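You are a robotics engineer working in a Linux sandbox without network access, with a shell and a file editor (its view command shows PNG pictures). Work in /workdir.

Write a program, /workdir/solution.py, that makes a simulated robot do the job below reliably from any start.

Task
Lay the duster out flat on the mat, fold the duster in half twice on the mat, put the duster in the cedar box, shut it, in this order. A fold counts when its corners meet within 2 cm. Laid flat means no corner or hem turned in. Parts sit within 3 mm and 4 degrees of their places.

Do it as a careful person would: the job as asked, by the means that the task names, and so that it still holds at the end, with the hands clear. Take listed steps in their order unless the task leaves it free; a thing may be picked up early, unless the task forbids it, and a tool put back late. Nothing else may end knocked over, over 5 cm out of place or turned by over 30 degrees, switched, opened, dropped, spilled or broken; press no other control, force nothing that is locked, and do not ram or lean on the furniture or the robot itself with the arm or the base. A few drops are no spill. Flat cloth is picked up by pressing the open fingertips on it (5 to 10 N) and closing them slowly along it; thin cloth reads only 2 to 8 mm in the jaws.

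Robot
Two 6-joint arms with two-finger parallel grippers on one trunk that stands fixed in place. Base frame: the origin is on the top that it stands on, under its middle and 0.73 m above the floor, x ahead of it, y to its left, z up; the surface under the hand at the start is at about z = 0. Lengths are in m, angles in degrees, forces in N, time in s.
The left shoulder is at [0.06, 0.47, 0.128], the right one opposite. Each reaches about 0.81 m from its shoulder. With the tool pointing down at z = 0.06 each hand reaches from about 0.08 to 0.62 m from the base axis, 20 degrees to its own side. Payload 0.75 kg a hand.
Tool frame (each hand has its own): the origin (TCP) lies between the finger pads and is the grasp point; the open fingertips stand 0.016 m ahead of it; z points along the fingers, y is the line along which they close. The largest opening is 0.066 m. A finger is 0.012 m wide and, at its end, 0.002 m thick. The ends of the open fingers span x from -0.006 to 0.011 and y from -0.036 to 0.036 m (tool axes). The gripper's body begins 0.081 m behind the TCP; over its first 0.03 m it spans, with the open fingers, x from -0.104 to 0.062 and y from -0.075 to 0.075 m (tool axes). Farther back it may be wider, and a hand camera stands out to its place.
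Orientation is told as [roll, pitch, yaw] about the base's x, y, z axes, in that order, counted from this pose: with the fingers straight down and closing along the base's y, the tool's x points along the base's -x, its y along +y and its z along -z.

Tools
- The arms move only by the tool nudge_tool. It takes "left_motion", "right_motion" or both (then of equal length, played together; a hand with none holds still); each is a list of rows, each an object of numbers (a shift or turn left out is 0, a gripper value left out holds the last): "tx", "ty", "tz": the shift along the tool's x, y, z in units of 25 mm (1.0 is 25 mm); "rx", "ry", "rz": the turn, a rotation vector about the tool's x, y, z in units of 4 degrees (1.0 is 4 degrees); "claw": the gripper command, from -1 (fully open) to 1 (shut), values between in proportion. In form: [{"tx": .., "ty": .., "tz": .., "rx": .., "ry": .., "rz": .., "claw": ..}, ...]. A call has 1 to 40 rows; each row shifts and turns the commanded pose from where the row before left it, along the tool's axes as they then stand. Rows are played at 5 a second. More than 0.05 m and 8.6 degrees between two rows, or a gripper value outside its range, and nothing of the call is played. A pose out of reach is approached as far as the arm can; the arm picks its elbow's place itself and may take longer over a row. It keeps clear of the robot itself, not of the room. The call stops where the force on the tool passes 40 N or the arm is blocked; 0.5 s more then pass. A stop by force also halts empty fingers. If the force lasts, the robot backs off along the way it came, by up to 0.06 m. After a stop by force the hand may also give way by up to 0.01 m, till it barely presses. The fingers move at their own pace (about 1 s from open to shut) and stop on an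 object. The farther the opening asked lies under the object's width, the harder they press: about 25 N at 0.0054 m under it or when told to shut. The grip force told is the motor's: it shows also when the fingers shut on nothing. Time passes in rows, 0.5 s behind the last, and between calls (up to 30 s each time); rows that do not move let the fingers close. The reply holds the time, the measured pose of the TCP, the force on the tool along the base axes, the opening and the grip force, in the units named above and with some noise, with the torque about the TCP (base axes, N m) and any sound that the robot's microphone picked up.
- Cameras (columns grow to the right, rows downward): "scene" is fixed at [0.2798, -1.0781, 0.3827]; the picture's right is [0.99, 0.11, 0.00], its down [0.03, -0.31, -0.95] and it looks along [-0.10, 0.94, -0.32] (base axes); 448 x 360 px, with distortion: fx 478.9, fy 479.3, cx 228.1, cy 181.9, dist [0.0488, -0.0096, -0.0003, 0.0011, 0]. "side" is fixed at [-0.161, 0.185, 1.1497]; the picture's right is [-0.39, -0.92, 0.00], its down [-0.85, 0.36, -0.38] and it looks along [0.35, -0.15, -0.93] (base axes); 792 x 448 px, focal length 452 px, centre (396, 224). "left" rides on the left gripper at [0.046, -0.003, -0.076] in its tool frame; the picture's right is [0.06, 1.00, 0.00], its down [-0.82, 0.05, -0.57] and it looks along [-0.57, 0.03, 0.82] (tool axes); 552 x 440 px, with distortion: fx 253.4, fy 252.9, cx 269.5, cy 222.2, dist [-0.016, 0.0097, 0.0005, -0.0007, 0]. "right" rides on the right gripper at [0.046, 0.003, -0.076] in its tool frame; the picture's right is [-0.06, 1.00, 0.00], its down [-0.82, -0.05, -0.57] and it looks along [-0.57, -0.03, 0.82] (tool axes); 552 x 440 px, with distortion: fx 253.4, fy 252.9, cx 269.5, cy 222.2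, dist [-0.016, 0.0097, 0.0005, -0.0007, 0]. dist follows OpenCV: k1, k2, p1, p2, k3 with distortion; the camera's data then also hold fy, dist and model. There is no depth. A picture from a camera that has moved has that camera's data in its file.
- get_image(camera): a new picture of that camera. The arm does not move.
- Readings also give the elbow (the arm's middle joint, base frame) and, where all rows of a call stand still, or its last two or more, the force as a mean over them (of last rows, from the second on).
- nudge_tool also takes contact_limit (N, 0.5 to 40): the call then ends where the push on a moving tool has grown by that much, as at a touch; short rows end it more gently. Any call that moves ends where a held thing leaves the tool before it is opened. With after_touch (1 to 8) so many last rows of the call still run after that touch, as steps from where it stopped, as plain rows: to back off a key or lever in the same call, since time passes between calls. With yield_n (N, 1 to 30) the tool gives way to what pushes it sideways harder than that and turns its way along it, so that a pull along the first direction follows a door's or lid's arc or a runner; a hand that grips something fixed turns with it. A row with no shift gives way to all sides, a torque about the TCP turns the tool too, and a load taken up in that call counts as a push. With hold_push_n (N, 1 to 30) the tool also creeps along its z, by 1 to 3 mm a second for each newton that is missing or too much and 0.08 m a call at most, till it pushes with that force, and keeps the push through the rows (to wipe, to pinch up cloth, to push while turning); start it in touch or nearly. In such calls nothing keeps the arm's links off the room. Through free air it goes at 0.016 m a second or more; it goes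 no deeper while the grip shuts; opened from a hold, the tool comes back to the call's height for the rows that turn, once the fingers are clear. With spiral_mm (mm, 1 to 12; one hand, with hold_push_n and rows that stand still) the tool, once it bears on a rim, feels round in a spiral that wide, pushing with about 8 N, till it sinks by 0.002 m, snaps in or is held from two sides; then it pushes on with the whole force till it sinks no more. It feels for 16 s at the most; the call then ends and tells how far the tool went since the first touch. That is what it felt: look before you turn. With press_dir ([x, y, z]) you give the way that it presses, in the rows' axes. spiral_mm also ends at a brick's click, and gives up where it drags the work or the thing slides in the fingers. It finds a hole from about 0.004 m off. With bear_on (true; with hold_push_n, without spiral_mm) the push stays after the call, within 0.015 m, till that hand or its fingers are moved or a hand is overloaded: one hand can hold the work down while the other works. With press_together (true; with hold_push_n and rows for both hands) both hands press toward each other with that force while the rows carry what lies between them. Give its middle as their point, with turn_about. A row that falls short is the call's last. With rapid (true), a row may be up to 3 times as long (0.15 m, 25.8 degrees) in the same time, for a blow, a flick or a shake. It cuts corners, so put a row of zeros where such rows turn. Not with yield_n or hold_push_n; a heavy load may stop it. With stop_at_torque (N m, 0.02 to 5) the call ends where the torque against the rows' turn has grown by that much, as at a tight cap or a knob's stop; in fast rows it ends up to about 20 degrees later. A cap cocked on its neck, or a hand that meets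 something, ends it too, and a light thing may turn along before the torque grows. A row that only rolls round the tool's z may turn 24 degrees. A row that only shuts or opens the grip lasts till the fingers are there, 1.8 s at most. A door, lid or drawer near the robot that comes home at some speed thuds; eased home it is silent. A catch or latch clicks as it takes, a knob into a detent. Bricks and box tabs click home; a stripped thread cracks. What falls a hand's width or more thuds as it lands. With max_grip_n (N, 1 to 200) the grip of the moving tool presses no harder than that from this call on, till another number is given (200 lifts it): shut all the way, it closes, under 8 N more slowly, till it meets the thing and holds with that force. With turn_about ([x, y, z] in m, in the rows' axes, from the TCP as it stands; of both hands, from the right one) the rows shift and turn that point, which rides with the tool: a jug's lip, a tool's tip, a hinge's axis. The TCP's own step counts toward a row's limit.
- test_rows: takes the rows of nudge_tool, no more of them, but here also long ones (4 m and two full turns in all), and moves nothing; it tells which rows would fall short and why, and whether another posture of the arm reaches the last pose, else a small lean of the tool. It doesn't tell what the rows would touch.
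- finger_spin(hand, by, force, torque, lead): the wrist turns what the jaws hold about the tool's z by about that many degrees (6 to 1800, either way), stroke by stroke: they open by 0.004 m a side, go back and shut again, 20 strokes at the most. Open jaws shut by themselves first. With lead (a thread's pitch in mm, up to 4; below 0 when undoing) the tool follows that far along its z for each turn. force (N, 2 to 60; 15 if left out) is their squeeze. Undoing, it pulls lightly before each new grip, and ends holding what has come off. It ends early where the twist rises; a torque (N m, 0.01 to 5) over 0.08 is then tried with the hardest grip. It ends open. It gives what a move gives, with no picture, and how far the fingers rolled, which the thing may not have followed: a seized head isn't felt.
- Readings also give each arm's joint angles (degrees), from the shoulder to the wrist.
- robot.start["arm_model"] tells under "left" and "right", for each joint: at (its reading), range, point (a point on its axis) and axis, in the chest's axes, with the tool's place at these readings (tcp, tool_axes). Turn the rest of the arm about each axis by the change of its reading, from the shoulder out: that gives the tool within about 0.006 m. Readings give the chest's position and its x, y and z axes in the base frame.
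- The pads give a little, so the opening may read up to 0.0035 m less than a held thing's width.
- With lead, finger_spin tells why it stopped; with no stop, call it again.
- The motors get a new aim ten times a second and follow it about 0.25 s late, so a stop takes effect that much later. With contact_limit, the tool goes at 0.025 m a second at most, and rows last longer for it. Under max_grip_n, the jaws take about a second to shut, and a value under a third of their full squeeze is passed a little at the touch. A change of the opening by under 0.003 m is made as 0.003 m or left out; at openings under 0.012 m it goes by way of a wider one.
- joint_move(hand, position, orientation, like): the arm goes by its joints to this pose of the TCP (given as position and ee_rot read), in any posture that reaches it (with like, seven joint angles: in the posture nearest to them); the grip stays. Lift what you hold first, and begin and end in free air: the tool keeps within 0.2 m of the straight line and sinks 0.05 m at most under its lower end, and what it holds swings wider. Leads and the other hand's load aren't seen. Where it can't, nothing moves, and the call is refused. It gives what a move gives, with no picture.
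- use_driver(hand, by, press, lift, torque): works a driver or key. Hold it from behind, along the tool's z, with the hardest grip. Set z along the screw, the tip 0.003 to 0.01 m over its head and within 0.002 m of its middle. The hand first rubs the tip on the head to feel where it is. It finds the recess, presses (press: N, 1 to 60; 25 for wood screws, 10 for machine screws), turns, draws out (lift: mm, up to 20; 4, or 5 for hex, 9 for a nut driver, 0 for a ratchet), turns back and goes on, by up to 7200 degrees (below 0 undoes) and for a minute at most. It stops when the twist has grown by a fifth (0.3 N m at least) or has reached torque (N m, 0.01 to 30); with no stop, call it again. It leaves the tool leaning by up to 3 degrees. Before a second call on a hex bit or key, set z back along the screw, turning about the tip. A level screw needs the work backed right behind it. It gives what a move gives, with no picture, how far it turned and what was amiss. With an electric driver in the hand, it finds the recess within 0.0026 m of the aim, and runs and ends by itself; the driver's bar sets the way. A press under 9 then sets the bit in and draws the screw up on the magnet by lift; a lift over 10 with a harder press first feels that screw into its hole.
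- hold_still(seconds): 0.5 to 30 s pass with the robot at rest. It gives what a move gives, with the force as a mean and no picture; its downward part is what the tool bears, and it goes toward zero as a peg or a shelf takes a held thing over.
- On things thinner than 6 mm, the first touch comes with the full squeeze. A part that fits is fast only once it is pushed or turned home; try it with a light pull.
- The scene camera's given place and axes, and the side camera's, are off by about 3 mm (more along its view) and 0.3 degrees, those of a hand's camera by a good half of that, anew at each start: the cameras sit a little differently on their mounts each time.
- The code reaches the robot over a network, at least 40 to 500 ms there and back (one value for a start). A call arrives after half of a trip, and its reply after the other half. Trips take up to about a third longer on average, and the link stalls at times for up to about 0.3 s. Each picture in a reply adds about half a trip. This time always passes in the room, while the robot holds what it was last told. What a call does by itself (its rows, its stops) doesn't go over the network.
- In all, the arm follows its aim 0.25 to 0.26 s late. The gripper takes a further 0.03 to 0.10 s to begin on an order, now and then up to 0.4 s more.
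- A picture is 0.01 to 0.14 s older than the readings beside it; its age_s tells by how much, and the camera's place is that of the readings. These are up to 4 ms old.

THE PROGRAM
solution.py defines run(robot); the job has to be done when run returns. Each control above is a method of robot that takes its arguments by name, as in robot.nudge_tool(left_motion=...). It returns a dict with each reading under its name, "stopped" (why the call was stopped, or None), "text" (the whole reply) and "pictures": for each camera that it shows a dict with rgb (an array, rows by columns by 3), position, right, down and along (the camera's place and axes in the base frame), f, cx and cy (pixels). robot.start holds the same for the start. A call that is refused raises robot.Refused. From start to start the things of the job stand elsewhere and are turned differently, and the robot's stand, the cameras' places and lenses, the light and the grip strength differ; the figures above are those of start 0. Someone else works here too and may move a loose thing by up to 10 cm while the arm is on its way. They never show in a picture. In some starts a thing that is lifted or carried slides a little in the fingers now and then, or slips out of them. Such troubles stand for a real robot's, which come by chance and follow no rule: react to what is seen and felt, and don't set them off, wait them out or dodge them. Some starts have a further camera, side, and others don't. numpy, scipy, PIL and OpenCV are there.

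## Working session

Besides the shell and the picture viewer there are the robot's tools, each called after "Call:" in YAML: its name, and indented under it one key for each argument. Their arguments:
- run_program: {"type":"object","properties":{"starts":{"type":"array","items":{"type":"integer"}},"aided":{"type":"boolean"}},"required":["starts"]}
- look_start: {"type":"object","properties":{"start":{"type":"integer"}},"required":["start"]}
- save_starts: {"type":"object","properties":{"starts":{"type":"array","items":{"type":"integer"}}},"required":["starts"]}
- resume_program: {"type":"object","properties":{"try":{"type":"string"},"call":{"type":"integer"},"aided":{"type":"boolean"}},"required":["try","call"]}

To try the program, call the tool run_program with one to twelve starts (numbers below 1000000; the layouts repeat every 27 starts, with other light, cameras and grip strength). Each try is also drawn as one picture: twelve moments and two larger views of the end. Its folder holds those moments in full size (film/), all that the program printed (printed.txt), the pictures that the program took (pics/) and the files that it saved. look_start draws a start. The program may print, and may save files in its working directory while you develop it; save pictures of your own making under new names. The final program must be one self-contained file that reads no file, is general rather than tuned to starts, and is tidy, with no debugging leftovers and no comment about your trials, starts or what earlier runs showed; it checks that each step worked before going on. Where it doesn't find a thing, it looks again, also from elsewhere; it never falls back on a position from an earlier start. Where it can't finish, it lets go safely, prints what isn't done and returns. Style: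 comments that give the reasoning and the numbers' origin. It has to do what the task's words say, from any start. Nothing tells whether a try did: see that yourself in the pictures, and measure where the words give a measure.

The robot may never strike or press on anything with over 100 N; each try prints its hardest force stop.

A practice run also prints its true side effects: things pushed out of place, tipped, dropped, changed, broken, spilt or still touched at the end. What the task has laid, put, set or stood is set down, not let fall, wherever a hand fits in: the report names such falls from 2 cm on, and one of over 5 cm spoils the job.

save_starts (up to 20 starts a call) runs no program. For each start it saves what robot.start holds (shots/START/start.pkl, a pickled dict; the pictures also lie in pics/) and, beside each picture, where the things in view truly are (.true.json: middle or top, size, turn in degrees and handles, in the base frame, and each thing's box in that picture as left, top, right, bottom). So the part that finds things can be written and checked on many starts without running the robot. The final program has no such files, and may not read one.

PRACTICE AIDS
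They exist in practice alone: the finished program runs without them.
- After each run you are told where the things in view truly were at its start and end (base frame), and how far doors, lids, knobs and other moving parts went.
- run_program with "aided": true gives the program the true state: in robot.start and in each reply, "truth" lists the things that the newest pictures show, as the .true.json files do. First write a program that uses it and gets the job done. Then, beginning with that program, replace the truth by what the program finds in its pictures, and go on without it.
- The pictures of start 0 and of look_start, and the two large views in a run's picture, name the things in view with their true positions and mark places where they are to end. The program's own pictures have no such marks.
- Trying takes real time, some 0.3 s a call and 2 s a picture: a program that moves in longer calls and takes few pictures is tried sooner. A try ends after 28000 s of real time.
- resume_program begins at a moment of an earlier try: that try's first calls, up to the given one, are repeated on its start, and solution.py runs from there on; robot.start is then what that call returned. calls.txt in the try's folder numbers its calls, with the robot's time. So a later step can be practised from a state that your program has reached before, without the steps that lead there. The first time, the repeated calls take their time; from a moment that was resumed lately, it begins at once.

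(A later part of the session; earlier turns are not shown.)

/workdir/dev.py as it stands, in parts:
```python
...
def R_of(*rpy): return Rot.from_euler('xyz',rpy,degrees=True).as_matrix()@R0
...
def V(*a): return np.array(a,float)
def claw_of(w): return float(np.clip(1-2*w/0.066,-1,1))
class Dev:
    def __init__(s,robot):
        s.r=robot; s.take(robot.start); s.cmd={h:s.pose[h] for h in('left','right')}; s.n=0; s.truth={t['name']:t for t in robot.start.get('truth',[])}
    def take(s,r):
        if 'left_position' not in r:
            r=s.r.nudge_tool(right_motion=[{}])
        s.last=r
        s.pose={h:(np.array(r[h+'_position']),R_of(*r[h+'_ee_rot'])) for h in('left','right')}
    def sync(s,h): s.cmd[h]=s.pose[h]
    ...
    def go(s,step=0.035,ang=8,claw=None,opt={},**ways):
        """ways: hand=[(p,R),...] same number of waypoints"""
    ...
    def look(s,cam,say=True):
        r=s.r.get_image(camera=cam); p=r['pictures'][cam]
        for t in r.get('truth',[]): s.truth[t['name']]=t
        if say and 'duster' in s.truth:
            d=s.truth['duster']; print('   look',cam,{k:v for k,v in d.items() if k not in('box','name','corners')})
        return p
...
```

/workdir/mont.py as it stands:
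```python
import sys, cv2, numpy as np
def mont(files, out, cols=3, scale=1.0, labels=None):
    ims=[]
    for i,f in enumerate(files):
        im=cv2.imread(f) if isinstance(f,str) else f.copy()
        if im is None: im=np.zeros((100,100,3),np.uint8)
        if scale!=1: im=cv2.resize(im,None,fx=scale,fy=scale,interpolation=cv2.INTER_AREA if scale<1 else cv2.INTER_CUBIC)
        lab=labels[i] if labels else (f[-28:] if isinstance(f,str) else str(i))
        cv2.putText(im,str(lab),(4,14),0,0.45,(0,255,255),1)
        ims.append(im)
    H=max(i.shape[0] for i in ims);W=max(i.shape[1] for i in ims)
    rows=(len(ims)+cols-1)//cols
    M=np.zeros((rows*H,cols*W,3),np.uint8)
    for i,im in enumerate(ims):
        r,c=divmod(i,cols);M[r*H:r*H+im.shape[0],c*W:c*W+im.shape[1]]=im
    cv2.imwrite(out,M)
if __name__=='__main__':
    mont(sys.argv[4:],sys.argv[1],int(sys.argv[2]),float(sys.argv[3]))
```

View /workdir/tmp/a.png

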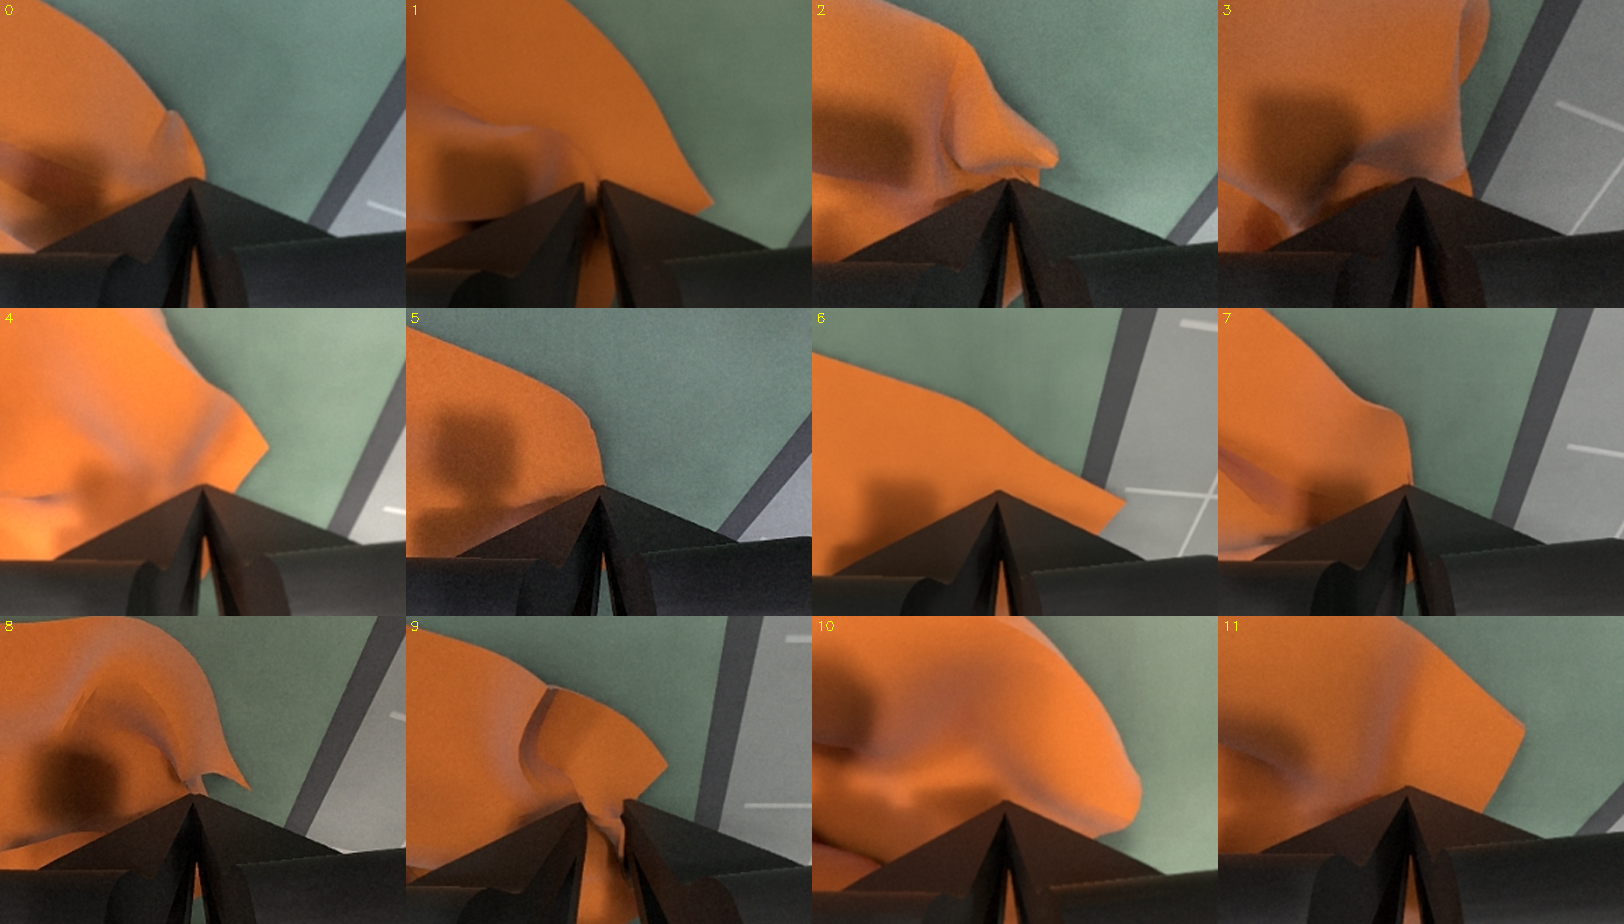

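View /workdir/tmp/b.png

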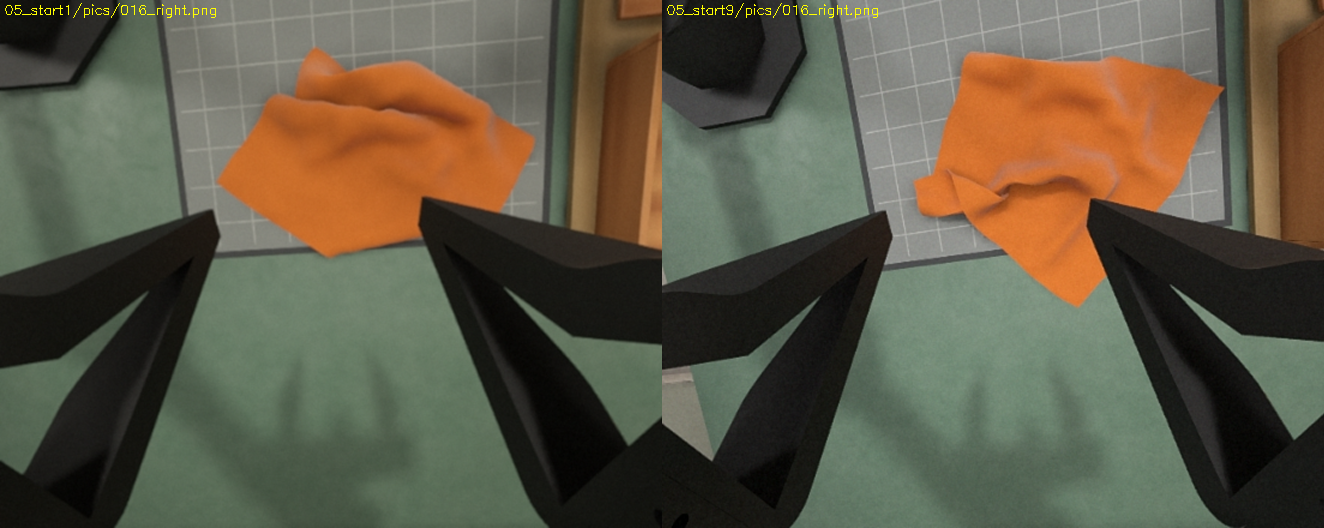

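```bash
cd /workdir; python3 - <<'E'
import re
s=open('dev.py').read()
s=s.replace("class Dev:","import builtins\nLOG=open('log.txt','a',buffering=1)\ndef print(*a): builtins.print(*a,file=LOG)\nsay=builtins.print\nclass Dev:")
s=s.replace("        for t in r.get('truth',[]): s.truth[t['name']]=t\n","        for t in r.get('truth',[]): s.truth[t['name']]=t\n        s.n+=1; pickle.dump(dict(cam=cam,pic=p,read={k:v for k,v in s.last.items() if k not in('pictures','truth')},truth=dict(s.truth),cmd=dict(s.cmd)),open('look%03d.pkl'%s.n,'wb'))\n")
open('dev.py','w').write(s)
E
cat > solution.py <<'E'
import sys; sys.path.insert(0,'/workdir')
from dev import *
def run(robot):
    d=Dev(robot); k=int(os.getcwd().split('start')[-1]); rng=np.random.default_rng(k)
    pickle.dump(robot.start['arm_model'],open('arm.pkl','wb'))
    for i in range(22):
        z=rng.choice([0.05,0.08,0.15,0.25,0.3]); p=V(rng.uniform(0.14,0.34),rng.uniform(-0.28,-0.02),z)
        R=R_of(0,0,rng.uniform(-30,100))@Rot.from_euler('xy',[rng.uniform(-12,12),rng.uniform(-8,30) if z>0.1 else rng.uniform(-10,10)],degrees=True).as_matrix()
        d.go(right=(p,R),step=0.045); d.look('right',0)
    d.go(right=[(V(0.25,-0.25,0.25),R_of(0,0,30)),(V(0.3,-0.45,0.25),R_of(0,0,0))])
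    d.go(left=(V(0.3,0.2,0.25),R_of(0,0,-45)))
    for i in range(22):
        z=rng.choice([0.05,0.08,0.15,0.25,0.3]); p=V(rng.uniform(0.16,0.33),rng.uniform(-0.04,0.0) if z<0.1 else rng.uniform(-0.04,0.2),z)
        R=R_of(0,0,rng.uniform(-110,0) if p[1]<0.05 else rng.uniform(-110,-70))@Rot.from_euler('xy',[rng.uniform(-12,12),rng.uniform(-8,25) if z>0.1 else rng.uniform(-10,10)],degrees=True).as_matrix()
        if z<0.1 or d.cmd['left'][0][2]<0.1:
            c=d.cmd['left'][0]; d.go(left=[(V(c[0],c[1],max(c[2],0.11)),None),(V(p[0],p[1],max(p[2],0.11)),R),(p,R)],step=0.045)
        else: d.go(left=(p,R),step=0.045)
        d.look('left',0)
E
```

```text
(no output)
```

Call:
run_program:
  starts: [1,2,3,4]

```text
start 1: the program ran to its end; ended at 103 s after 90 calls; force stops 1, the hardest at 47 N; side effects: none; picture: runs/006_start1/film.png
truly, at the start (base frame, m): duster middle [0.312, -0.491, 0.015], its own corners [[0.369, -0.597, 0.02], [0.293, -0.578, 0.011], [0.278, -0.372, 0.007], [0.392, -0.494, 0.021]], 30% lying open; mat top [0.158, -0.131, 0.0], turned 90.0 degrees; duster box top [0.288, 0.204, 0.017], turned -180.0 degrees; cedar lid middle [0.063, 0.204, 0.027], turned -90.0 degrees; cedar box middle [0.288, 0.204, 0.035], turned -90.0 degrees; cedar box job board middle [0.183, 0.204, 0.006], turned -90.0 degrees
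truly, at the end (base frame, m): duster middle [0.312, -0.491, 0.015], its own corners [[0.369, -0.597, 0.02], [0.293, -0.578, 0.011], [0.278, -0.372, 0.007], [0.392, -0.494, 0.021]], 30% lying open; mat top [0.158, -0.131, 0.0], turned 90.0 degrees; duster box top [0.288, 0.204, 0.017], turned -180.0 degrees; cedar lid middle [0.063, 0.204, 0.027], turned -90.0 degrees; cedar box middle [0.288, 0.204, 0.035], turned -90.0 degrees; cedar box job board middle [0.183, 0.204, 0.006], turned -90.0 degrees

start 2: the program ran to its end; ended at 108 s after 90 calls; force stops 1, the hardest at 40 N; side effects: none; picture: runs/006_start2/film.png
truly, at the start (base frame, m): duster middle [0.329, -0.473, 0.015], its own corners [[0.402, -0.538, 0.001], [0.339, -0.585, 0.001], [0.266, -0.367, 0.001], [0.412, -0.475, 0.01]], 36% lying open; mat top [0.158, -0.131, 0.0], turned 90.0 degrees; duster box top [0.288, 0.204, 0.017], turned -180.0 degrees; cedar lid middle [0.063, 0.204, 0.027], turned -90.0 degrees; cedar box middle [0.288, 0.204, 0.035], turned -90.0 degrees; cedar box job board middle [0.183, 0.204, 0.006], turned -90.0 degrees
truly, at the end (base frame, m): duster middle [0.329, -0.473, 0.015], its own corners [[0.402, -0.538, 0.001], [0.339, -0.585, 0.001], [0.266, -0.367, 0.001], [0.412, -0.475, 0.01]], 36% lying open; mat top [0.158, -0.131, 0.0], turned 90.0 degrees; duster box top [0.288, 0.204, 0.017], turned -180.0 degrees; cedar lid middle [0.063, 0.204, 0.027], turned -90.0 degrees; cedar box job board middle [0.183, 0.204, 0.006], turned -90.0 degrees; cedar box middle [0.288, 0.204, 0.035], turned -90.0 degrees

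start 3: the program ran to its end; ended at 99 s after 90 calls; force stops 2, the hardest at 46 N; side effects: none; picture: runs/006_start3/film.png
truly, at the start (base frame, m): duster middle [0.256, -0.436, 0.015], its own corners [[0.297, -0.559, 0.019], [0.223, -0.532, 0.011], [0.224, -0.326, 0.001], [0.337, -0.433, 0.005]], 37% lying open; mat top [0.158, -0.131, 0.0], turned 90.0 degrees; duster box top [0.288, 0.204, 0.017], turned -180.0 degrees; cedar lid middle [0.058, 0.235, 0.027], turned 170.0 degrees; cedar box middle [0.288, 0.204, 0.035], turned -90.0 degrees; cedar box job board middle [0.183, 0.204, 0.006], turned -90.0 degrees
truly, at the end (base frame, m): duster middle [0.256, -0.436, 0.015], its own corners [[0.297, -0.559, 0.019], [0.223, -0.532, 0.011], [0.224, -0.326, 0.001], [0.337, -0.433, 0.005]], 37% lying open; mat top [0.158, -0.131, 0.0], turned 90.0 degrees; duster box top [0.288, 0.204, 0.017], turned -180.0 degrees; cedar lid middle [0.058, 0.235, 0.027], turned 170.0 degrees; cedar box middle [0.288, 0.204, 0.035], turned -90.0 degrees; cedar box job board middle [0.183, 0.204, 0.006], turned -90.0 degrees

start 4: the program ran to its end; ended at 138 s after 90 calls; force stops 0; side effects: none; picture: runs/006_start4/film.png
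truly, at the start (base frame, m): duster middle [0.315, -0.477, 0.016], its own corners [[0.343, -0.598, 0.016], [0.271, -0.555, 0.014], [0.281, -0.35, 0.001], [0.397, -0.494, 0.014]], 36% lying open; mat top [0.158, -0.131, 0.0], turned 90.0 degrees; duster box top [0.288, 0.204, 0.017], turned -180.0 degrees; cedar lid middle [0.063, 0.204, 0.027], turned -90.0 degrees; cedar box middle [0.288, 0.204, 0.035], turned -90.0 degrees; cedar box job board middle [0.183, 0.204, 0.006], turned -90.0 degrees
truly, at the end (base frame, m): duster middle [0.315, -0.477, 0.016], its own corners [[0.343, -0.598, 0.016], [0.271, -0.555, 0.014], [0.281, -0.35, 0.001], [0.397, -0.494, 0.014]], 36% lying open; mat top [0.158, -0.131, 0.0], turned 90.0 degrees; duster box top [0.288, 0.204, 0.017], turned -180.0 degrees; cedar lid middle [0.063, 0.204, 0.027], turned -90.0 degrees; cedar box middle [0.288, 0.204, 0.035], turned -90.0 degrees; cedar box job board middle [0.183, 0.204, 0.006], turned -90.0 degrees
```

```bash
cd /workdir; grep -B1 -A1 -h "stopped\|short" runs/006_start*/log.txt | cut -c1-330; python3 mont.py tmp/a.png 6 0.55 $(ls runs/006_start1/pics/*.png | grep -v /000_ | awk 'NR%2==0')
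```

```text
t54.7 left cmd [0.2835 0.0476 0.15  ] -> [0.2842, 0.0541, 0.1447] [3.9, -3.3, -60.7] F [-6.3, 10.7, -2.8] w 0.066 0.2   
t56.2 left cmd [0.1946 0.0281 0.3   ] -> [0.2128, 0.0292, 0.269] [5.4, 8.9, -72.7] F [-5.1, 18.6, -10.3] w 0.066 0.0   ['left hand out of reach, approached as far as the arm can: row 4 (row 4: joint 5 at its end (1 is at the shoulder); short by 0.03 m and 4.0 degrees)']
t58.8 left cmd [ 0.2917 -0.0084  0.05  ] -> [0.3131, -0.0099, 0.0296] [-3.6, 6.0, -23.9] F [0.7, -1.4, 4.4] w 0.066 0.0   
--
t66.2 left cmd [ 0.1853 -0.0014  0.05  ] -> [0.2064, -0.0075, 0.0251] [5.3, 4.1, -63.4] F [0.7, -2.6, 4.4] w 0.066 0.1   
t67.9 left cmd [0.2847 0.0051 0.3   ] -> [0.2601, 0.0068, 0.1917] [6.1, 11.9, -63.8] F [-4.0, 11.6, -3.3] w 0.066 0.1   ['left hand out of reach, approached as far as the arm can: row 5 (row 5: joint 5 at its end (1 is at the shoulder); short by 0.004 m and 0.0 degrees)']
t70.2 left cmd [ 0.2263 -0.001   0.05  ] -> [0.2249, -0.0184, 0.0216] [-6.9, -5.9, -36.5] F [-3.0, 8.0, -1.1] w 0.066 0.1 stopped in row 8 (left hand): the force on the tool passed its limit at 47 N (the readings are from after the stop); the commanded pose is now the mea  
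t73.2 left cmd [0.2272 0.1858 0.15  ] -> [0.2255, 0.1816, 0.1465] [-12.1, 17.0, -101.9] F [5.2, -11.5, -1.0] w 0.066 0.0   
--
t94.9 left cmd [ 0.264  -0.0386  0.08  ] -> [0.2686, -0.0404, 0.0877] [-4.0, 0.9, -88.9] F [1.1, -2.7, 4.5] w 0.066 0.1   
t96.3 left cmd [ 0.3218 -0.003   0.15  ] -> [0.2874, -0.0251, 0.1291] [-0.5, 7.8, -76.0] F [-2.3, 5.9, 1.2] w 0.066 0.1   ['left hand out of reach, approached as far as the arm can: row 4 (row 4: the arm is stretched; short by 0.015 m and 8.0 degrees)']
t99.1 left cmd [ 0.207  -0.0346  0.05  ] -> [0.1615, -0.0317, 0.0456] [8.8, -17.8, -124.8] F [0.9, -1.8, 4.4] w 0.066 0.0   
--
t16.1 right cmd [ 0.2689 -0.1743  0.15  ] -> [0.2658, -0.1774, 0.1503] [-2.9, 25.3, 36.7] F [-6.9, -8.7, -2.1] w 0.0661 0.1   
t17.9 right cmd [ 0.2276 -0.048   0.3   ] -> [0.2344, -0.0734, 0.2664] [-6.9, 13.7, 47.2] F [-8.2, -19.3, -10.8] w 0.0661 0.0   ['right hand out of reach, approached as far as the arm can: row 5 (row 5: joint 5 at its end (1 is at the shoulder); short by 0.04 m and 4.0 degrees)']
t20.2 right cmd [ 0.2078 -0.1441  0.05  ] -> [0.2009, -0.1712, 0.0213] [7.9, -6.9, -4.2] F [1.8, 4.5, 1.5] w 0.0661 0.0   
--
t60.4 left cmd [ 0.1675 -0.0047  0.05  ] -> [0.1701, -0.0027, 0.0495] [-4.4, -6.2, -48.8] F [0.7, -0.5, 4.1] w 0.0661 0.0   
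t62.8 left cmd [0.2533 0.0294 0.3   ] -> [0.2291, 0.0202, 0.2452] [10.1, 13.7, -85.8] F [-5.1, 15.1, -6.7] w 0.0661 0.1   ['left hand out of reach, approached as far as the arm can: row 8 (row 8: joint 5 at its end (1 is at the shoulder); short by 0.004 m and 1.0 degrees)']
t64.9 left cmd [0.1949 0.0219 0.3   ] -> [0.1769, -0.001, 0.2404] [-12.8, -8.3, -44.9] F [6.0, -16.3, 5.1] w 0.0661 0.1   
--
t77.8 left cmd [0.2318 0.0309 0.3   ] -> [0.2107, 0.018, 0.2373] [-17.9, -5.2, -24.6] F [6.1, -14.8, 4.5] w 0.0661 0.1   
t80.4 left cmd [ 0.2752 -0.0203  0.05  ] -> [0.2597, -0.0506, 0.0266] [-13.7, 8.7, 2.8] F [-3.5, 5.7, -1.0] w 0.0658 0.1 stopped in row 8 (left hand): the force on the tool passed its limit at 40 N (the readings are from after the stop); the commanded pose is now the mea  
t84.5 left cmd [0.179 0.007 0.15 ] -> [0.1785, 0.0058, 0.1411] [-8.2, 24.7, -102.9] F [6.5, -28.6, 2.9] w 0.0661 0.1   
--
t94.1 left cmd [ 0.1924 -0.0211  0.08  ] -> [0.1946, -0.0221, 0.0878] [-6.6, 1.6, -90.4] F [-0.3, -0.8, 4.3] w 0.0661 0.0   
t96.5 left cmd [0.3254 0.0429 0.3   ] -> [0.3047, 0.0356, 0.2787] [-5.9, 0.4, -43.8] F [-3.6, 6.4, -2.8] w 0.0661 0.0   ['left hand out of reach, approached as far as the arm can: row 8 (row 8: the arm is stretched; short by 0.034 m and 7.0 degrees)']
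t99.0 left cmd [ 0.162  -0.0043  0.08  ] -> [0.1361, 0.0061, 0.0598] [7.5, -7.2, -12.5] F [0.2, -2.2, 3.6] w 0.0661 0.1   
--
t8.8 right cmd [ 0.2697 -0.099   0.15  ] -> [0.2722, -0.0999, 0.1539] [11.5, 28.2, 8.2] F [2.0, 1.3, 4.6] w 0.066 0.0   
t10.5 right cmd [ 0.2028 -0.0482  0.3   ] -> [0.221, -0.0608, 0.2547] [3.7, 22.9, 34.9] F [-9.4, -18.1, -9.3] w 0.066 0.0   ['right hand out of reach, approached as far as the arm can: row 5 (row 5: joint 5 at its end (1 is at the shoulder); short by 0.021 m and 5.0 degrees)']
t12.3 right cmd [ 0.1461 -0.0962  0.08  ] -> [0.1472, -0.0904, 0.0351] [11.3, 5.7, 6.9] F [3.1, 7.8, -0.8] w 0.066 0.1   
t13.6 right cmd [ 0.1814 -0.1162  0.15  ] -> [0.1813, -0.123, 0.1039] [-4.1, 21.7, -2.6] F [-5.5, -9.3, -1.0] w 0.066 0.1   
t15.9 right cmd [ 0.1837 -0.0642  0.3   ] -> [0.198, -0.0775, 0.2492] [-1.3, 23.5, 42.2] F [-3.7, -7.6, -4.4] w 0.066 0.0   ['right hand out of reach, approached as far as the arm can: row 6 (row 6: joint 5 at its end (1 is at the shoulder); short by 0.01 m and 2.0 degrees)']
t18.5 right cmd [ 0.2917 -0.0516  0.3   ] -> [0.3082, -0.09, 0.232] [-9.4, 10.5, -30.9] F [8.2, 10.3, 2.9] w 0.066 0.1   
t21.2 right cmd [ 0.2359 -0.242   0.15  ] -> [0.1995, -0.2575, 0.0894] [8.5, 25.8, 47.7] F [7.0, 8.9, -0.7] w 0.066 0.1   
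t23.0 right cmd [ 0.2524 -0.1761  0.05  ] -> [0.2195, -0.2127, 0.0229] [9.3, 2.8, 39.4] F [-5.2, -5.6, 0.6] w 0.066 0.1 stopped in row 5 (right hand): the force on the tool passed its limit at 46 N (the readings are from after the stop); the commanded pose is now the me  
t24.4 right cmd [ 0.2894 -0.0844  0.08  ] -> [0.2899, -0.0865, 0.0781] [-9.9, -5.6, 43.3] F [-5.1, -11.0, -0.7] w 0.066 0.0   
--
t42.2 right cmd [ 0.2186 -0.1893  0.08  ] -> [0.2197, -0.1918, 0.0741] [-0.2, -7.6, 14.9] F [0.0, -2.3, -6.4] w 0.066 0.1   
t44.0 right cmd [ 0.2493 -0.0404  0.3   ] -> [0.2425, -0.0771, 0.2434] [-6.2, 18.7, 35.4] F [-8.3, -17.6, -8.7] w 0.066 0.0   ['right hand out of reach, approached as far as the arm can: row 5 (row 5: joint 5 at its end (1 is at the shoulder); short by 0.024 m and 4.0 degrees)']
t47.2 right cmd [ 0.3  -0.45  0.25] -> [0.2496, -0.4851, 0.1557] [7.1, -7.2, -7.9] F [-0.7, 0.5, 0.3] w 0.066 0.1   
--
t52.1 left cmd [ 0.2865 -0.0075  0.05  ] -> [0.2846, -0.007, 0.0468] [6.7, -0.7, -20.2] F [0.8, -4.9, 4.7] w 0.066 0.1   
t54.8 left cmd [0.2183 0.0228 0.3   ] -> [0.2493, -0.0017, 0.2173] [4.7, 4.8, -37.8] F [1.3, -0.7, -4.7] w 0.066 0.0 stopped in row 7 (left hand): the force on the tool passed its limit at 40 N (the readings are from after the stop); the commanded pose is now the mea  ['left hand out of reach, approached as far as the arm can: r
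t57.0 left cmd [ 0.1777 -0.0223  0.05  ] -> [0.1803, -0.0234, 0.0644] [-4.8, -9.8, -66.6] F [1.4, -2.5, 4.0] w 0.066 0.1   
--
t96.7 left cmd [ 0.1961 -0.0183  0.05  ] -> [0.1977, -0.0204, 0.0616] [-2.0, 6.5, -91.5] F [0.5, -2.9, 4.2] w 0.066 0.2   
t98.7 left cmd [ 0.31   -0.0077  0.3   ] -> [0.2712, -0.0063, 0.2453] [-6.2, -0.7, -57.6] F [-5.0, 9.7, -4.3] w 0.066 0.0   ['left hand out of reach, approached as far as the arm can: row 7 (row 7: the arm is stretched; short by 0.011 m and 2.0 degrees)']
--
t122.3 left cmd [ 0.178  -0.0052  0.05  ] -> [0.1813, -0.0044, 0.0489] [-6.5, -5.0, -78.0] F [0.0, -2.2, 4.3] w 0.066 0.1   
t125.4 left cmd [ 0.2397 -0.0066  0.3   ] -> [0.2199, -0.0082, 0.2409] [0.6, 4.7, -38.8] F [-2.2, 8.4, -2.7] w 0.066 0.0   ['left hand out of reach, approached as far as the arm can: row 8 (row 8: joint 5 at its end (1 is at the shoulder); short by 0.01 m and 3.0 degrees)']
t128.6 left cmd [ 0.2231 -0.0046  0.08  ] -> [0.2054, -0.0195, 0.0272] [-12.5, 1.0, -69.3] F [2.3, -2.7, 14.3] w 0.0656 0.0   
--
t134.1 left cmd [0.2026 0.0214 0.25  ] -> [0.1951, 0.0272, 0.1771] [-3.1, -5.1, -99.1] F [5.5, -16.0, 2.7] w 0.066 0.0   
t137.0 left cmd [0.2799 0.0367 0.3   ] -> [0.2527, 0.0261, 0.2241] [-2.6, 13.8, -53.1] F [-6.8, 14.5, -5.3] w 0.066 0.0   ['left hand out of reach, approached as far as the arm can: row 7 (row 7: joint 5 at its end (1 is at the shoulder); short by 0.004 m and 2.0 degrees)']
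```

View /workdir/tmp/a.png

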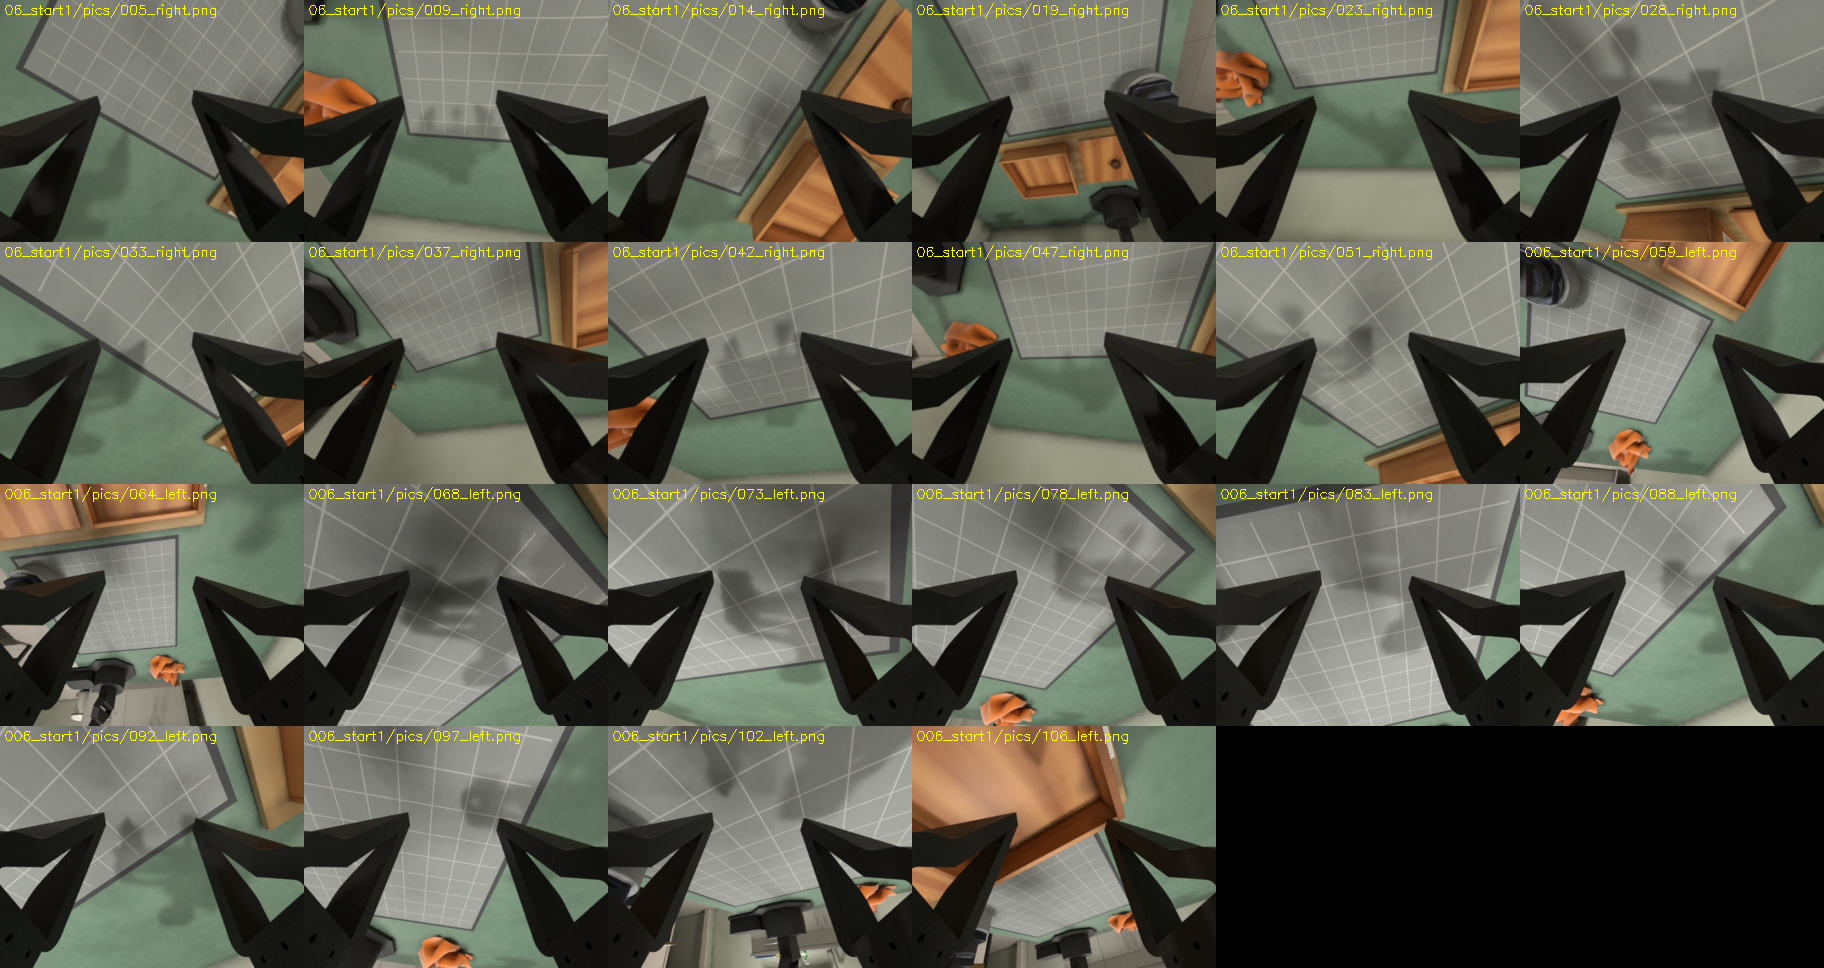

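```bash
cd /workdir; cat > cal.py <<'E'
import numpy as np, cv2, pickle, glob
from scipy.spatial.transform import Rotation as Rot
from scipy.optimize import least_squares
from scipy.ndimage import map_coordinates
np.set_printoptions(precision=4,suppress=True,linewidth=180)
R0=np.diag([-1.,1,-1])
def R_of(*rpy): return Rot.from_euler('xyz',rpy,degrees=True).as_matrix()@R0
class Cam:
    def __init__(s,p):
        s.rgb=p['rgb']; s.p=np.array(p['position'],float); M=np.array([p['right'],p['down'],p['along']],float).T
        u,_,vt=np.linalg.svd(M); s.R=u@vt
        s.f=np.array([p['f'],p.get('fy',p['f'])]); s.c=np.array([p['cx'],p['cy']]); s.d=np.array(p.get('dist',np.zeros(5)),float)
    def proj(s,P,p=None,R=None):
        p=s.p if p is None else p; R=s.R if R is None else R
        q=(P-p)@R; z=np.maximum(q[...,2],1e-3); x=q[...,0]/z; y=q[...,1]/z; r2=np.minimum(x*x+y*y,4); k1,k2,p1,p2,k3=s.d
        k=1+r2*(k1+r2*(k2+r2*k3))
        return np.stack([(x*k+2*p1*x*y+p2*(r2+2*x*x))*s.f[0]+s.c[0],(y*k+p1*(r2+2*y*y)+2*p2*x*y)*s.f[1]+s.c[1]],-1)
    def rays(s,uv):
        K=np.array([[s.f[0],0,s.c[0]],[0,s.f[1],s.c[1]],[0,0,1]])
        n=cv2.undistortPoints(np.asarray(uv,float).reshape(-1,1,2),K,s.d).reshape(-1,2)
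        return np.c_[n,np.ones(len(n))]
    def top(s,x0,x1,y0,y1,res=0.001,z=0,img=None):
        X,Y=np.meshgrid(np.arange(x0,x1,res),np.arange(y0,y1,res),indexing='ij')
        uv=s.proj(np.stack([X,Y,np.full_like(X,z)],-1)).astype(np.float32)
        return cv2.remap(s.rgb if img is None else img,uv[...,0],uv[...,1],cv2.INTER_LINEAR)
MAT=np.array([0.158,-0.131,0.0])
def model(step=0.01):
    P=[];N=[];S=[]
    t=np.array([a+b for a in np.arange(-0.16,0.15,0.04) for b in (0.012,0.028)]+[-0.172,0.172])
    for ax in (0,1):
        for o in list(np.arange(-4,5)*0.04)+[-BORD,BORD]:
            q=np.zeros((len(t),3)); q[:,ax]=o; q[:,1-ax]=t; n=np.zeros((len(t),3)); n[:,ax]=1
            P.append(q);N.append(n);S.append(np.full(len(t),1 if abs(o)<0.19 else -1))
    return np.vstack(P)+MAT,np.vstack(N),np.hstack(S)
BORD=0.196
def samp(img,uv):
    sh=uv.shape[:-1]; u=uv.reshape(-1,2).astype(np.float32); n=len(u); m=-(-n//1000)*1000
    u=np.vstack([u,np.zeros((m-n,2),np.float32)]).reshape(-1,1000,2)
    return cv2.remap(img,u[...,0],u[...,1],cv2.INTER_LINEAR,borderValue=np.nan).ravel()[:n].reshape(sh)
def locate(c,tcp,verbose=False):
    g=np.log(cv2.GaussianBlur(c.rgb.astype(np.float32).mean(2),(0,0),0.7)+4)
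    rgb=cv2.GaussianBlur(c.rgb.astype(np.float32),(0,0),1.5)
    bad=(rgb.max(2)<38)|((rgb[...,0]-rgb[...,2])>0.35*rgb.max(2))
    bad=cv2.dilate(bad.astype(np.uint8),np.ones((3,3)))>0
    g[bad]=np.nan
    P,N,S=model()
    def resp(p,R,off,P,N,S):
        Q=P[:,None]+N[:,None]*off[None,:,None]; w=np.where(S>0,0.005,0.008)[:,None,None]*N[:,None]
        a,b,e=[samp(g,c.proj(Q+k*w,p,R)) for k in(0,-1,1)]
        return np.minimum((a-b)*S[:,None],(a-e)*S[:,None])
    # coarse: ridge maps in a top view
    res=0.002; x0,y0=MAT[:2]-0.3
    T=c.top(x0,x0+0.6,y0,y0+0.6,res,img=np.nan_to_num(g,nan=-9)); ok=cv2.erode((T>1).astype(np.uint8),np.ones((5,5)))>0
    maps={}
    for ax in(0,1):
        for s,k in((1,3),(-1,4)):
            m=np.minimum(s*(T-np.roll(T,k,ax)),s*(T-np.roll(T,-k,ax))); m=np.where(ok,np.clip(m,0,0.08 if s>0 else 0.3),0)
            m=cv2.GaussianBlur(m.astype(np.float32),(0,0),1.5); maps[ax,s]=m-cv2.GaussianBlur(m,(0,0),10)
    best=[]
    a=np.radians(np.arange(-7,7.1,0.7)); 
    W=np.stack(np.meshgrid(a,a,np.radians(np.arange(-6,6.1,1.5)),indexing='ij'),-1).reshape(-1,3)
    dR=Rot.from_rotvec(W).as_matrix()
    # model point seen by the true camera appears, for the told camera, at dR^T (P - tcp) + tcp
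    Q=np.einsum('kji,nj->kni',dR,P-tcp)+tcp; D=Q-c.p; Q=c.p+D*(-c.p[2]/np.minimum(D[...,2:],-1e-3))
    sc=np.zeros(len(W))
    for (ax,s),m in maps.items():
        sel=(N[:,ax]>0)&(S==s); ij=(Q[:,sel,:2]-[x0,y0])/res
        sc+=np.nansum(samp(m,ij[...,::-1]),1)
    k=sc.argmax(); R=dR[k]@c.R; p=tcp+dR[k]@(c.p-tcp)
    for rng in(0.012,0.008,0.004,0.003):
        off=np.arange(-rng,rng+1e-6,0.0005); r=resp(p,R,off,P,N,S); fin=np.isfinite(r).all(1); r=np.nan_to_num(r)
        r=cv2.GaussianBlur(r,(5,1),0); j=r.argmax(1); pk=r.max(1)
        good=fin&(pk>np.where(S>0,0.03,0.12))&(j>0)&(j<len(off)-1)
        if good.sum()<20: return None
        i=np.nonzero(good)[0]; w=np.clip(r[i]-0.6*pk[i,None],0,None)*(np.abs(np.arange(len(off))-j[i,None])<8); o=(w*off).sum(1)/w.sum(1)
        ray=c.rays(c.proj(P[i]+N[i]*o[:,None],p,R)); dist=np.linalg.norm(P[i]-p,axis=1); sg=dist*dist/p[2]/253*0.4+0.0002
        def f(x):
            Rr=Rot.from_rotvec(x[3:]).as_matrix()@R; pp=p+x[:3]; d=ray@Rr.T; X=pp-d*(pp[2]/d[:,2:])
            return ((X-P[i])*N[i]).sum(1)/sg
        s=least_squares(f,np.zeros(6),loss='soft_l1'); p=p+s.x[:3]; R=Rot.from_rotvec(s.x[3:]).as_matrix()@R
    r=f(s.x); return p,R,len(i),np.median(np.abs(r)),(r[S[i]<0]*sg[S[i]<0]*np.sign(((P[i]-MAT)*N[i]).sum(1))[S[i]<0])
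if __name__=='__main__':
    import sys
    for d in sys.argv[1:]:
        out=[]
        for f in sorted(glob.glob(d+'/look*.pkl')):
            L=pickle.load(open(f,'rb')); h=L['cam']; c=Cam(L['pic']); tcp=np.array(L['read'][h+'_position']); Rt=R_of(*L['read'][h+'_ee_rot'])
            r=locate(c,tcp)
            if r is None: print(f,'none'); continue
            p,R,n,med,b=r; dR=R@c.R.T; t=p+dR@(tcp-c.p)
            q=np.array(L['read'][h+'_joint angles'])
            out.append(dict(h=h,tcp=tcp,Rt=Rt,t=t,dR=dR,q=q,n=n,med=med,F=L['read'][h+'_ft_force']))
            if len(sys.argv)==2: print(h[0],tcp,np.round(q[[0,1,3,4,5,6]]),'dp',np.round((t-tcp)*1000,1),'rot',np.round(Rot.from_matrix(dR).as_rotvec(degrees=True),1),'tool',np.round(Rt.T@Rot.from_matrix(dR).as_rotvec(degrees=True),1),n,round(med,2),round(np.median(b)*1000,1) if len(b) else '')
        pickle.dump(out,open('tmp/cal_'+d.split('/')[-1]+'.pkl','wb'))
E
python3 cal.py runs/006_start1 2>&1 | grep -v Warn
```

```text
r [ 0.3294 -0.2423  0.1541] [ 42.   6.  98.  -4.  85. -50.] dp [-4.4  2.  -3.7] rot [ 0.7 -0.2 -0.5] tool [ 0.2 -0.7  0.5] 203 0.15 0.3
r [ 0.306  -0.1762  0.1486] [44. 19. 82. 12. 99.  4.] dp [-4.   3.6 -3.6] rot [ 0.7 -0.2 -0.8] tool [-0.7 -0.7  0.5] 191 0.11 0.2
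r [ 0.2035 -0.0713  0.2953] [ 71.  14.  59.  -2. 105.  61.] dp [-3.   5.8 -3.7] rot [ 0.9  0.3 -0.2] tool [-0.9  0.2  0.2] 217 0.15 0.2
r [ 0.2209 -0.2246  0.1481] [ 58.  -5. 112.  -2.  81.  54.] dp [-2.7  4.2 -3.9] rot [ 1.1 -0.  -0.6] tool [-1.1 -0.   0.6] 134 0.14 0.1
r [ 0.3362 -0.0316  0.148 ] [58. 37. 50. -2. 96. -5.] dp [-4.2  2.6 -4.3] rot [ 0.9  0.  -0.5] tool [-0.4 -0.8  0.5] 70 0.09 -0.0
r [ 0.1767 -0.0278  0.1392] [69. 27. 70. 15. 93. 32.] dp [-4.7  4.7 -3.8] rot [ 0.6  0.2 -0.7] tool [-0.8 -0.3  0.5] 148 0.11 0.1
r [ 0.2618 -0.044   0.1371] [61. 26. 72.  9. 86. 84.] dp [-1.5  4.4 -3.7] rot [ 0.9 -0.  -0.7] tool [-1.   0.4  0.5] 145 0.09 0.0
r [ 0.1536 -0.1097  0.2434] [77.  4. 82. -3. 97. -4.] dp [-6.1  3.6 -4.6] rot [ 0.6  0.3 -0.5] tool [-0.4 -0.5  0.5] 220 0.15 0.2
r [ 0.2423 -0.1478  0.081 ] [ 57.  13. 103.   7.  72. -13.] dp [-4.1  2.9 -3.4] rot [ 0.7 -0.1 -0.8] tool [-0.3 -0.8  0.7] 143 0.1 0.2
r [ 0.278  -0.0771  0.2969] [ 62.  31.  31.  -4. 124.  65.] dp [-1.1  5.  -4.8] rot [ 1.   0.1 -0.1] tool [-0.9  0.2  0.1] 166 0.13 0.2
r [ 0.3114 -0.055   0.1543] [ 59.  28.  64.  -1.  90. -24.] dp [-4.1  2.6 -4.4] rot [ 0.7  0.1 -0.5] tool [-0.2 -0.7  0.4] 106 0.12 -0.0
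r [ 0.1427 -0.1138  0.0437] [ 82.  11. 114. -11.  55.  25.] dp [-5.1  2.5 -4.3] rot [ 0.6  0.4 -0.6] tool [-0.6 -0.3  0.7] 119 0.13 0.3
r [ 0.2701 -0.0718  0.1448] [ 62.  29.  65.   1.  99. -32.] dp [-4.8  1.8 -4.8] rot [ 0.7  0.  -0.6] tool [-0.  -0.8  0.5] 158 0.13 0.1
r [ 0.3191 -0.1712  0.072 ] [44. 16. 99. 12. 70. -7.] dp [-3.1  3.2 -2.4] rot [ 0.6 -0.3 -0.8] tool [-0.3 -0.8  0.7] 81 0.12 0.2
r [ 0.3051 -0.0515  0.1453] [ 57.  47.  36.   7. 119.   5.] dp [-4.6  3.3 -4.6] rot [ 0.7 -0.  -0.6] tool [-0.5 -0.6  0.3] 149 0.11 0.1
r [ 0.1839 -0.0604  0.2868] [ 74.  26.  43.  -1. 122.  95.] dp [-2.3  4.5 -4.8] rot [ 1.   0.  -0.2] tool [-0.9  0.4  0.2] 280 0.16 0.4
r [ 0.2059 -0.0992  0.0556] [ 73.  13. 108. -12.  56.  87.] dp [-2.7  3.8 -3.7] rot [ 0.9  0.2 -0.5] tool [-0.8  0.3  0.7] 98 0.1 0.2
r [ 0.1949 -0.1684  0.0785] [ 68.   4. 116.  -4.  64.  86.] dp [-2.   4.1 -3.8] rot [ 1.  -0.1 -0.6] tool [-1.   0.3  0.7] 122 0.11 0.1
r [ 0.269  -0.1715  0.0501] [ 58.  13. 109.  -6.  63. -21.] dp [-4.4  1.5 -4. ] rot [ 0.7 -0.  -0.7] tool [-0.1 -0.7  0.7] 125 0.12 0.3
r [ 0.2096 -0.1412  0.2491] [ 67.   9.  76.  -3. 107.  71.] dp [-2.7  4.6 -5.2] rot [ 1.   0.  -0.4] tool [-1.   0.2  0.3] 209 0.14 0.2
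r [ 0.1571 -0.2143  0.0488] [ 73.  -8. 137.  -8.  45.  11.] dp [-4.9  3.  -3.3] rot [ 0.7  0.3 -0.7] tool [-0.4 -0.5  0.8] 150 0.11 0.7
r [ 0.214  -0.1751  0.0763] [ 62.   4. 116.   1.  62.   5.] dp [-4.4  3.2 -3.5] rot [ 0.8  0.1 -0.7] tool [-0.5 -0.6  0.7] 147 0.12 0.3
l [0.2842 0.0541 0.1447] [63. 21. 77. -4. 79.  4.] dp [-2.  -1.6  4.1] rot [-0.4 -0.   4.4] tool [-0.1 -0.  -4.4] 130 0.1 0.1
l [0.2128 0.0292 0.269 ] [ 73.  37.  26.  -6. 125.  -3.] dp [-1.7 -1.8  3.7] rot [-0.2 -0.8  4.4] tool [-0.   0.  -4.5] 265 0.15 0.2
l [ 0.3131 -0.0099  0.0296] [60. 46. 56.  6. 81. 35.] dp [-1.  -1.9  4.5] rot [ 0.8 -0.6  4.4] tool [-0.5 -0.5 -4.4] 39 0.34 0.0
l [0.2883 0.0852 0.262 ] [ 59.  18.  60.   0. 100. -45.] dp [-1.8 -0.6  4. ] rot [-0.   0.1  4.5] tool [-0.1  0.1 -4.5] 265 0.17 0.3
l [ 0.2704 -0.0082  0.0553] [ 64.  37.  67.   6.  75. -13.] dp [-1.5 -1.   4. ] rot [0.4 0.1 4.4] tool [-0.1  0.  -4.4] 155 0.13 0.2
l [ 0.2064 -0.0075  0.0251] [75. 39. 71. -4. 76. 12.] dp [-1.9 -1.8  3.8] rot [-0.2 -0.6  4.4] tool [-0.1 -0.  -4.5] 123 0.08 -0.0
l [0.2601 0.0068 0.1917] [ 69.  50.  17.  -6. 124.   1.] dp [-1.4 -2.   3.6] rot [ 0.  -1.   4.4] tool [ 0.   0.  -4.5] 184 0.1 0.2
l [ 0.2249 -0.0184  0.0216] [70. 33. 82.  3. 56. 32.] dp [-1.4 -1.3  3.8] rot [-0.1  0.6  4.3] tool [-0.  -0.1 -4.3] 88 0.11 0.2
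l [0.2255 0.1816 0.1465] [ 61.  11.  95.  -2.  96. -39.] dp [-0.9 -2.8  4. ] rot [ 0.8 -1.5  4.2] tool [-0.1  0.1 -4.5] 186 0.1 0.2
l [ 0.2187 -0.0173  0.0876] [73. 34. 67. -3. 79.  6.] dp [-1.9 -1.2  4. ] rot [-0.2 -0.1  4.4] tool [-0.1 -0.  -4.4] 171 0.11 0.3
l [ 0.2454 -0.0064  0.0576] [ 66.  35.  71.   6.  73. -14.] dp [-1.5 -0.9  4.3] rot [0.5 0.1 4.4] tool [-0.1  0.  -4.5] 180 0.12 0.3
l [ 0.1967 -0.0059  0.0572] [ 78.  36.  70.  -9.  80. -29.] dp [-2.5 -1.3  3.8] rot [-0.5 -0.7  4.4] tool [-0.1  0.1 -4.5] 209 0.06 0.5
l [ 0.3055 -0.02    0.0874] [63. 39. 59.  1. 78. 42.] dp [-1.4 -1.2  4.1] rot [-0.1  0.3  4.4] tool [-0.1 -0.  -4.4] 64 0.1 -0.0
l [ 0.2904 -0.0413  0.0865] [67. 46. 45. -3. 88.  6.] dp [-1.9 -1.3  3.8] rot [-0.3 -0.1  4.5] tool [-0.  -0.1 -4.5] 101 0.07 0.2
l [0.1948 0.0891 0.2458] [ 70.  19.  61.   2. 113. -23.] dp [-1.  -2.1  4. ] rot [ 0.6 -1.1  4.3] tool [-0.1  0.1 -4.5] 322 0.15 0.3
l [ 0.3085 -0.0145  0.0574] [64. 50. 44. -3. 92. 20.] dp [-1.5 -2.   4.2] rot [ 0.2 -0.6  4.5] tool [-0.2  0.1 -4.5] 52 0.21 -0.1
l [0.176  0.1875 0.2495] [ 66.  -3.  90.   2. 104. -21.] dp [-1.  -2.3  4.3] rot [ 0.6 -0.8  4.3] tool [-0.1  0.1 -4.5] 322 0.16 0.3
l [ 0.2686 -0.0404  0.0877] [ 67.  47.  44.   3.  92. -22.] dp [-1.6 -0.8  4.1] rot [ 0.4 -0.1  4.4] tool [-0.1  0.1 -4.4] 191 0.1 0.4
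l [ 0.2874 -0.0251  0.1291] [ 66.  58.  14.  -1. 116. -11.] dp [-2.  -1.5  3.7] rot [ 0.2 -0.6  4.4] tool [-0.1  0.  -4.5] 173 0.11 0.2
l [ 0.1615 -0.0317  0.0456] [ 76.  26.  92.  10.  44. -54.] dp [-2.   0.5  3.6] rot [0.3 1.4 4.1] tool [-0.   0.1 -4.3] 166 0.09 0.5
l [0.282  0.2019 0.1815] [ 47.   7.  91.   7.  95. -46.] dp [-0.5 -2.1  4. ] rot [ 1.2 -0.4  4.2] tool [-0.   0.1 -4.4] 243 0.11 0.2
l [0.3318 0.1557 0.0949] [ 46.   8. 106.   8.  54. -86.] dp [-1.8 -0.1  4.1] rot [-0.1  0.9  4.2] tool [ 0.   0.1 -4.3] 184 0.1 0.5
```

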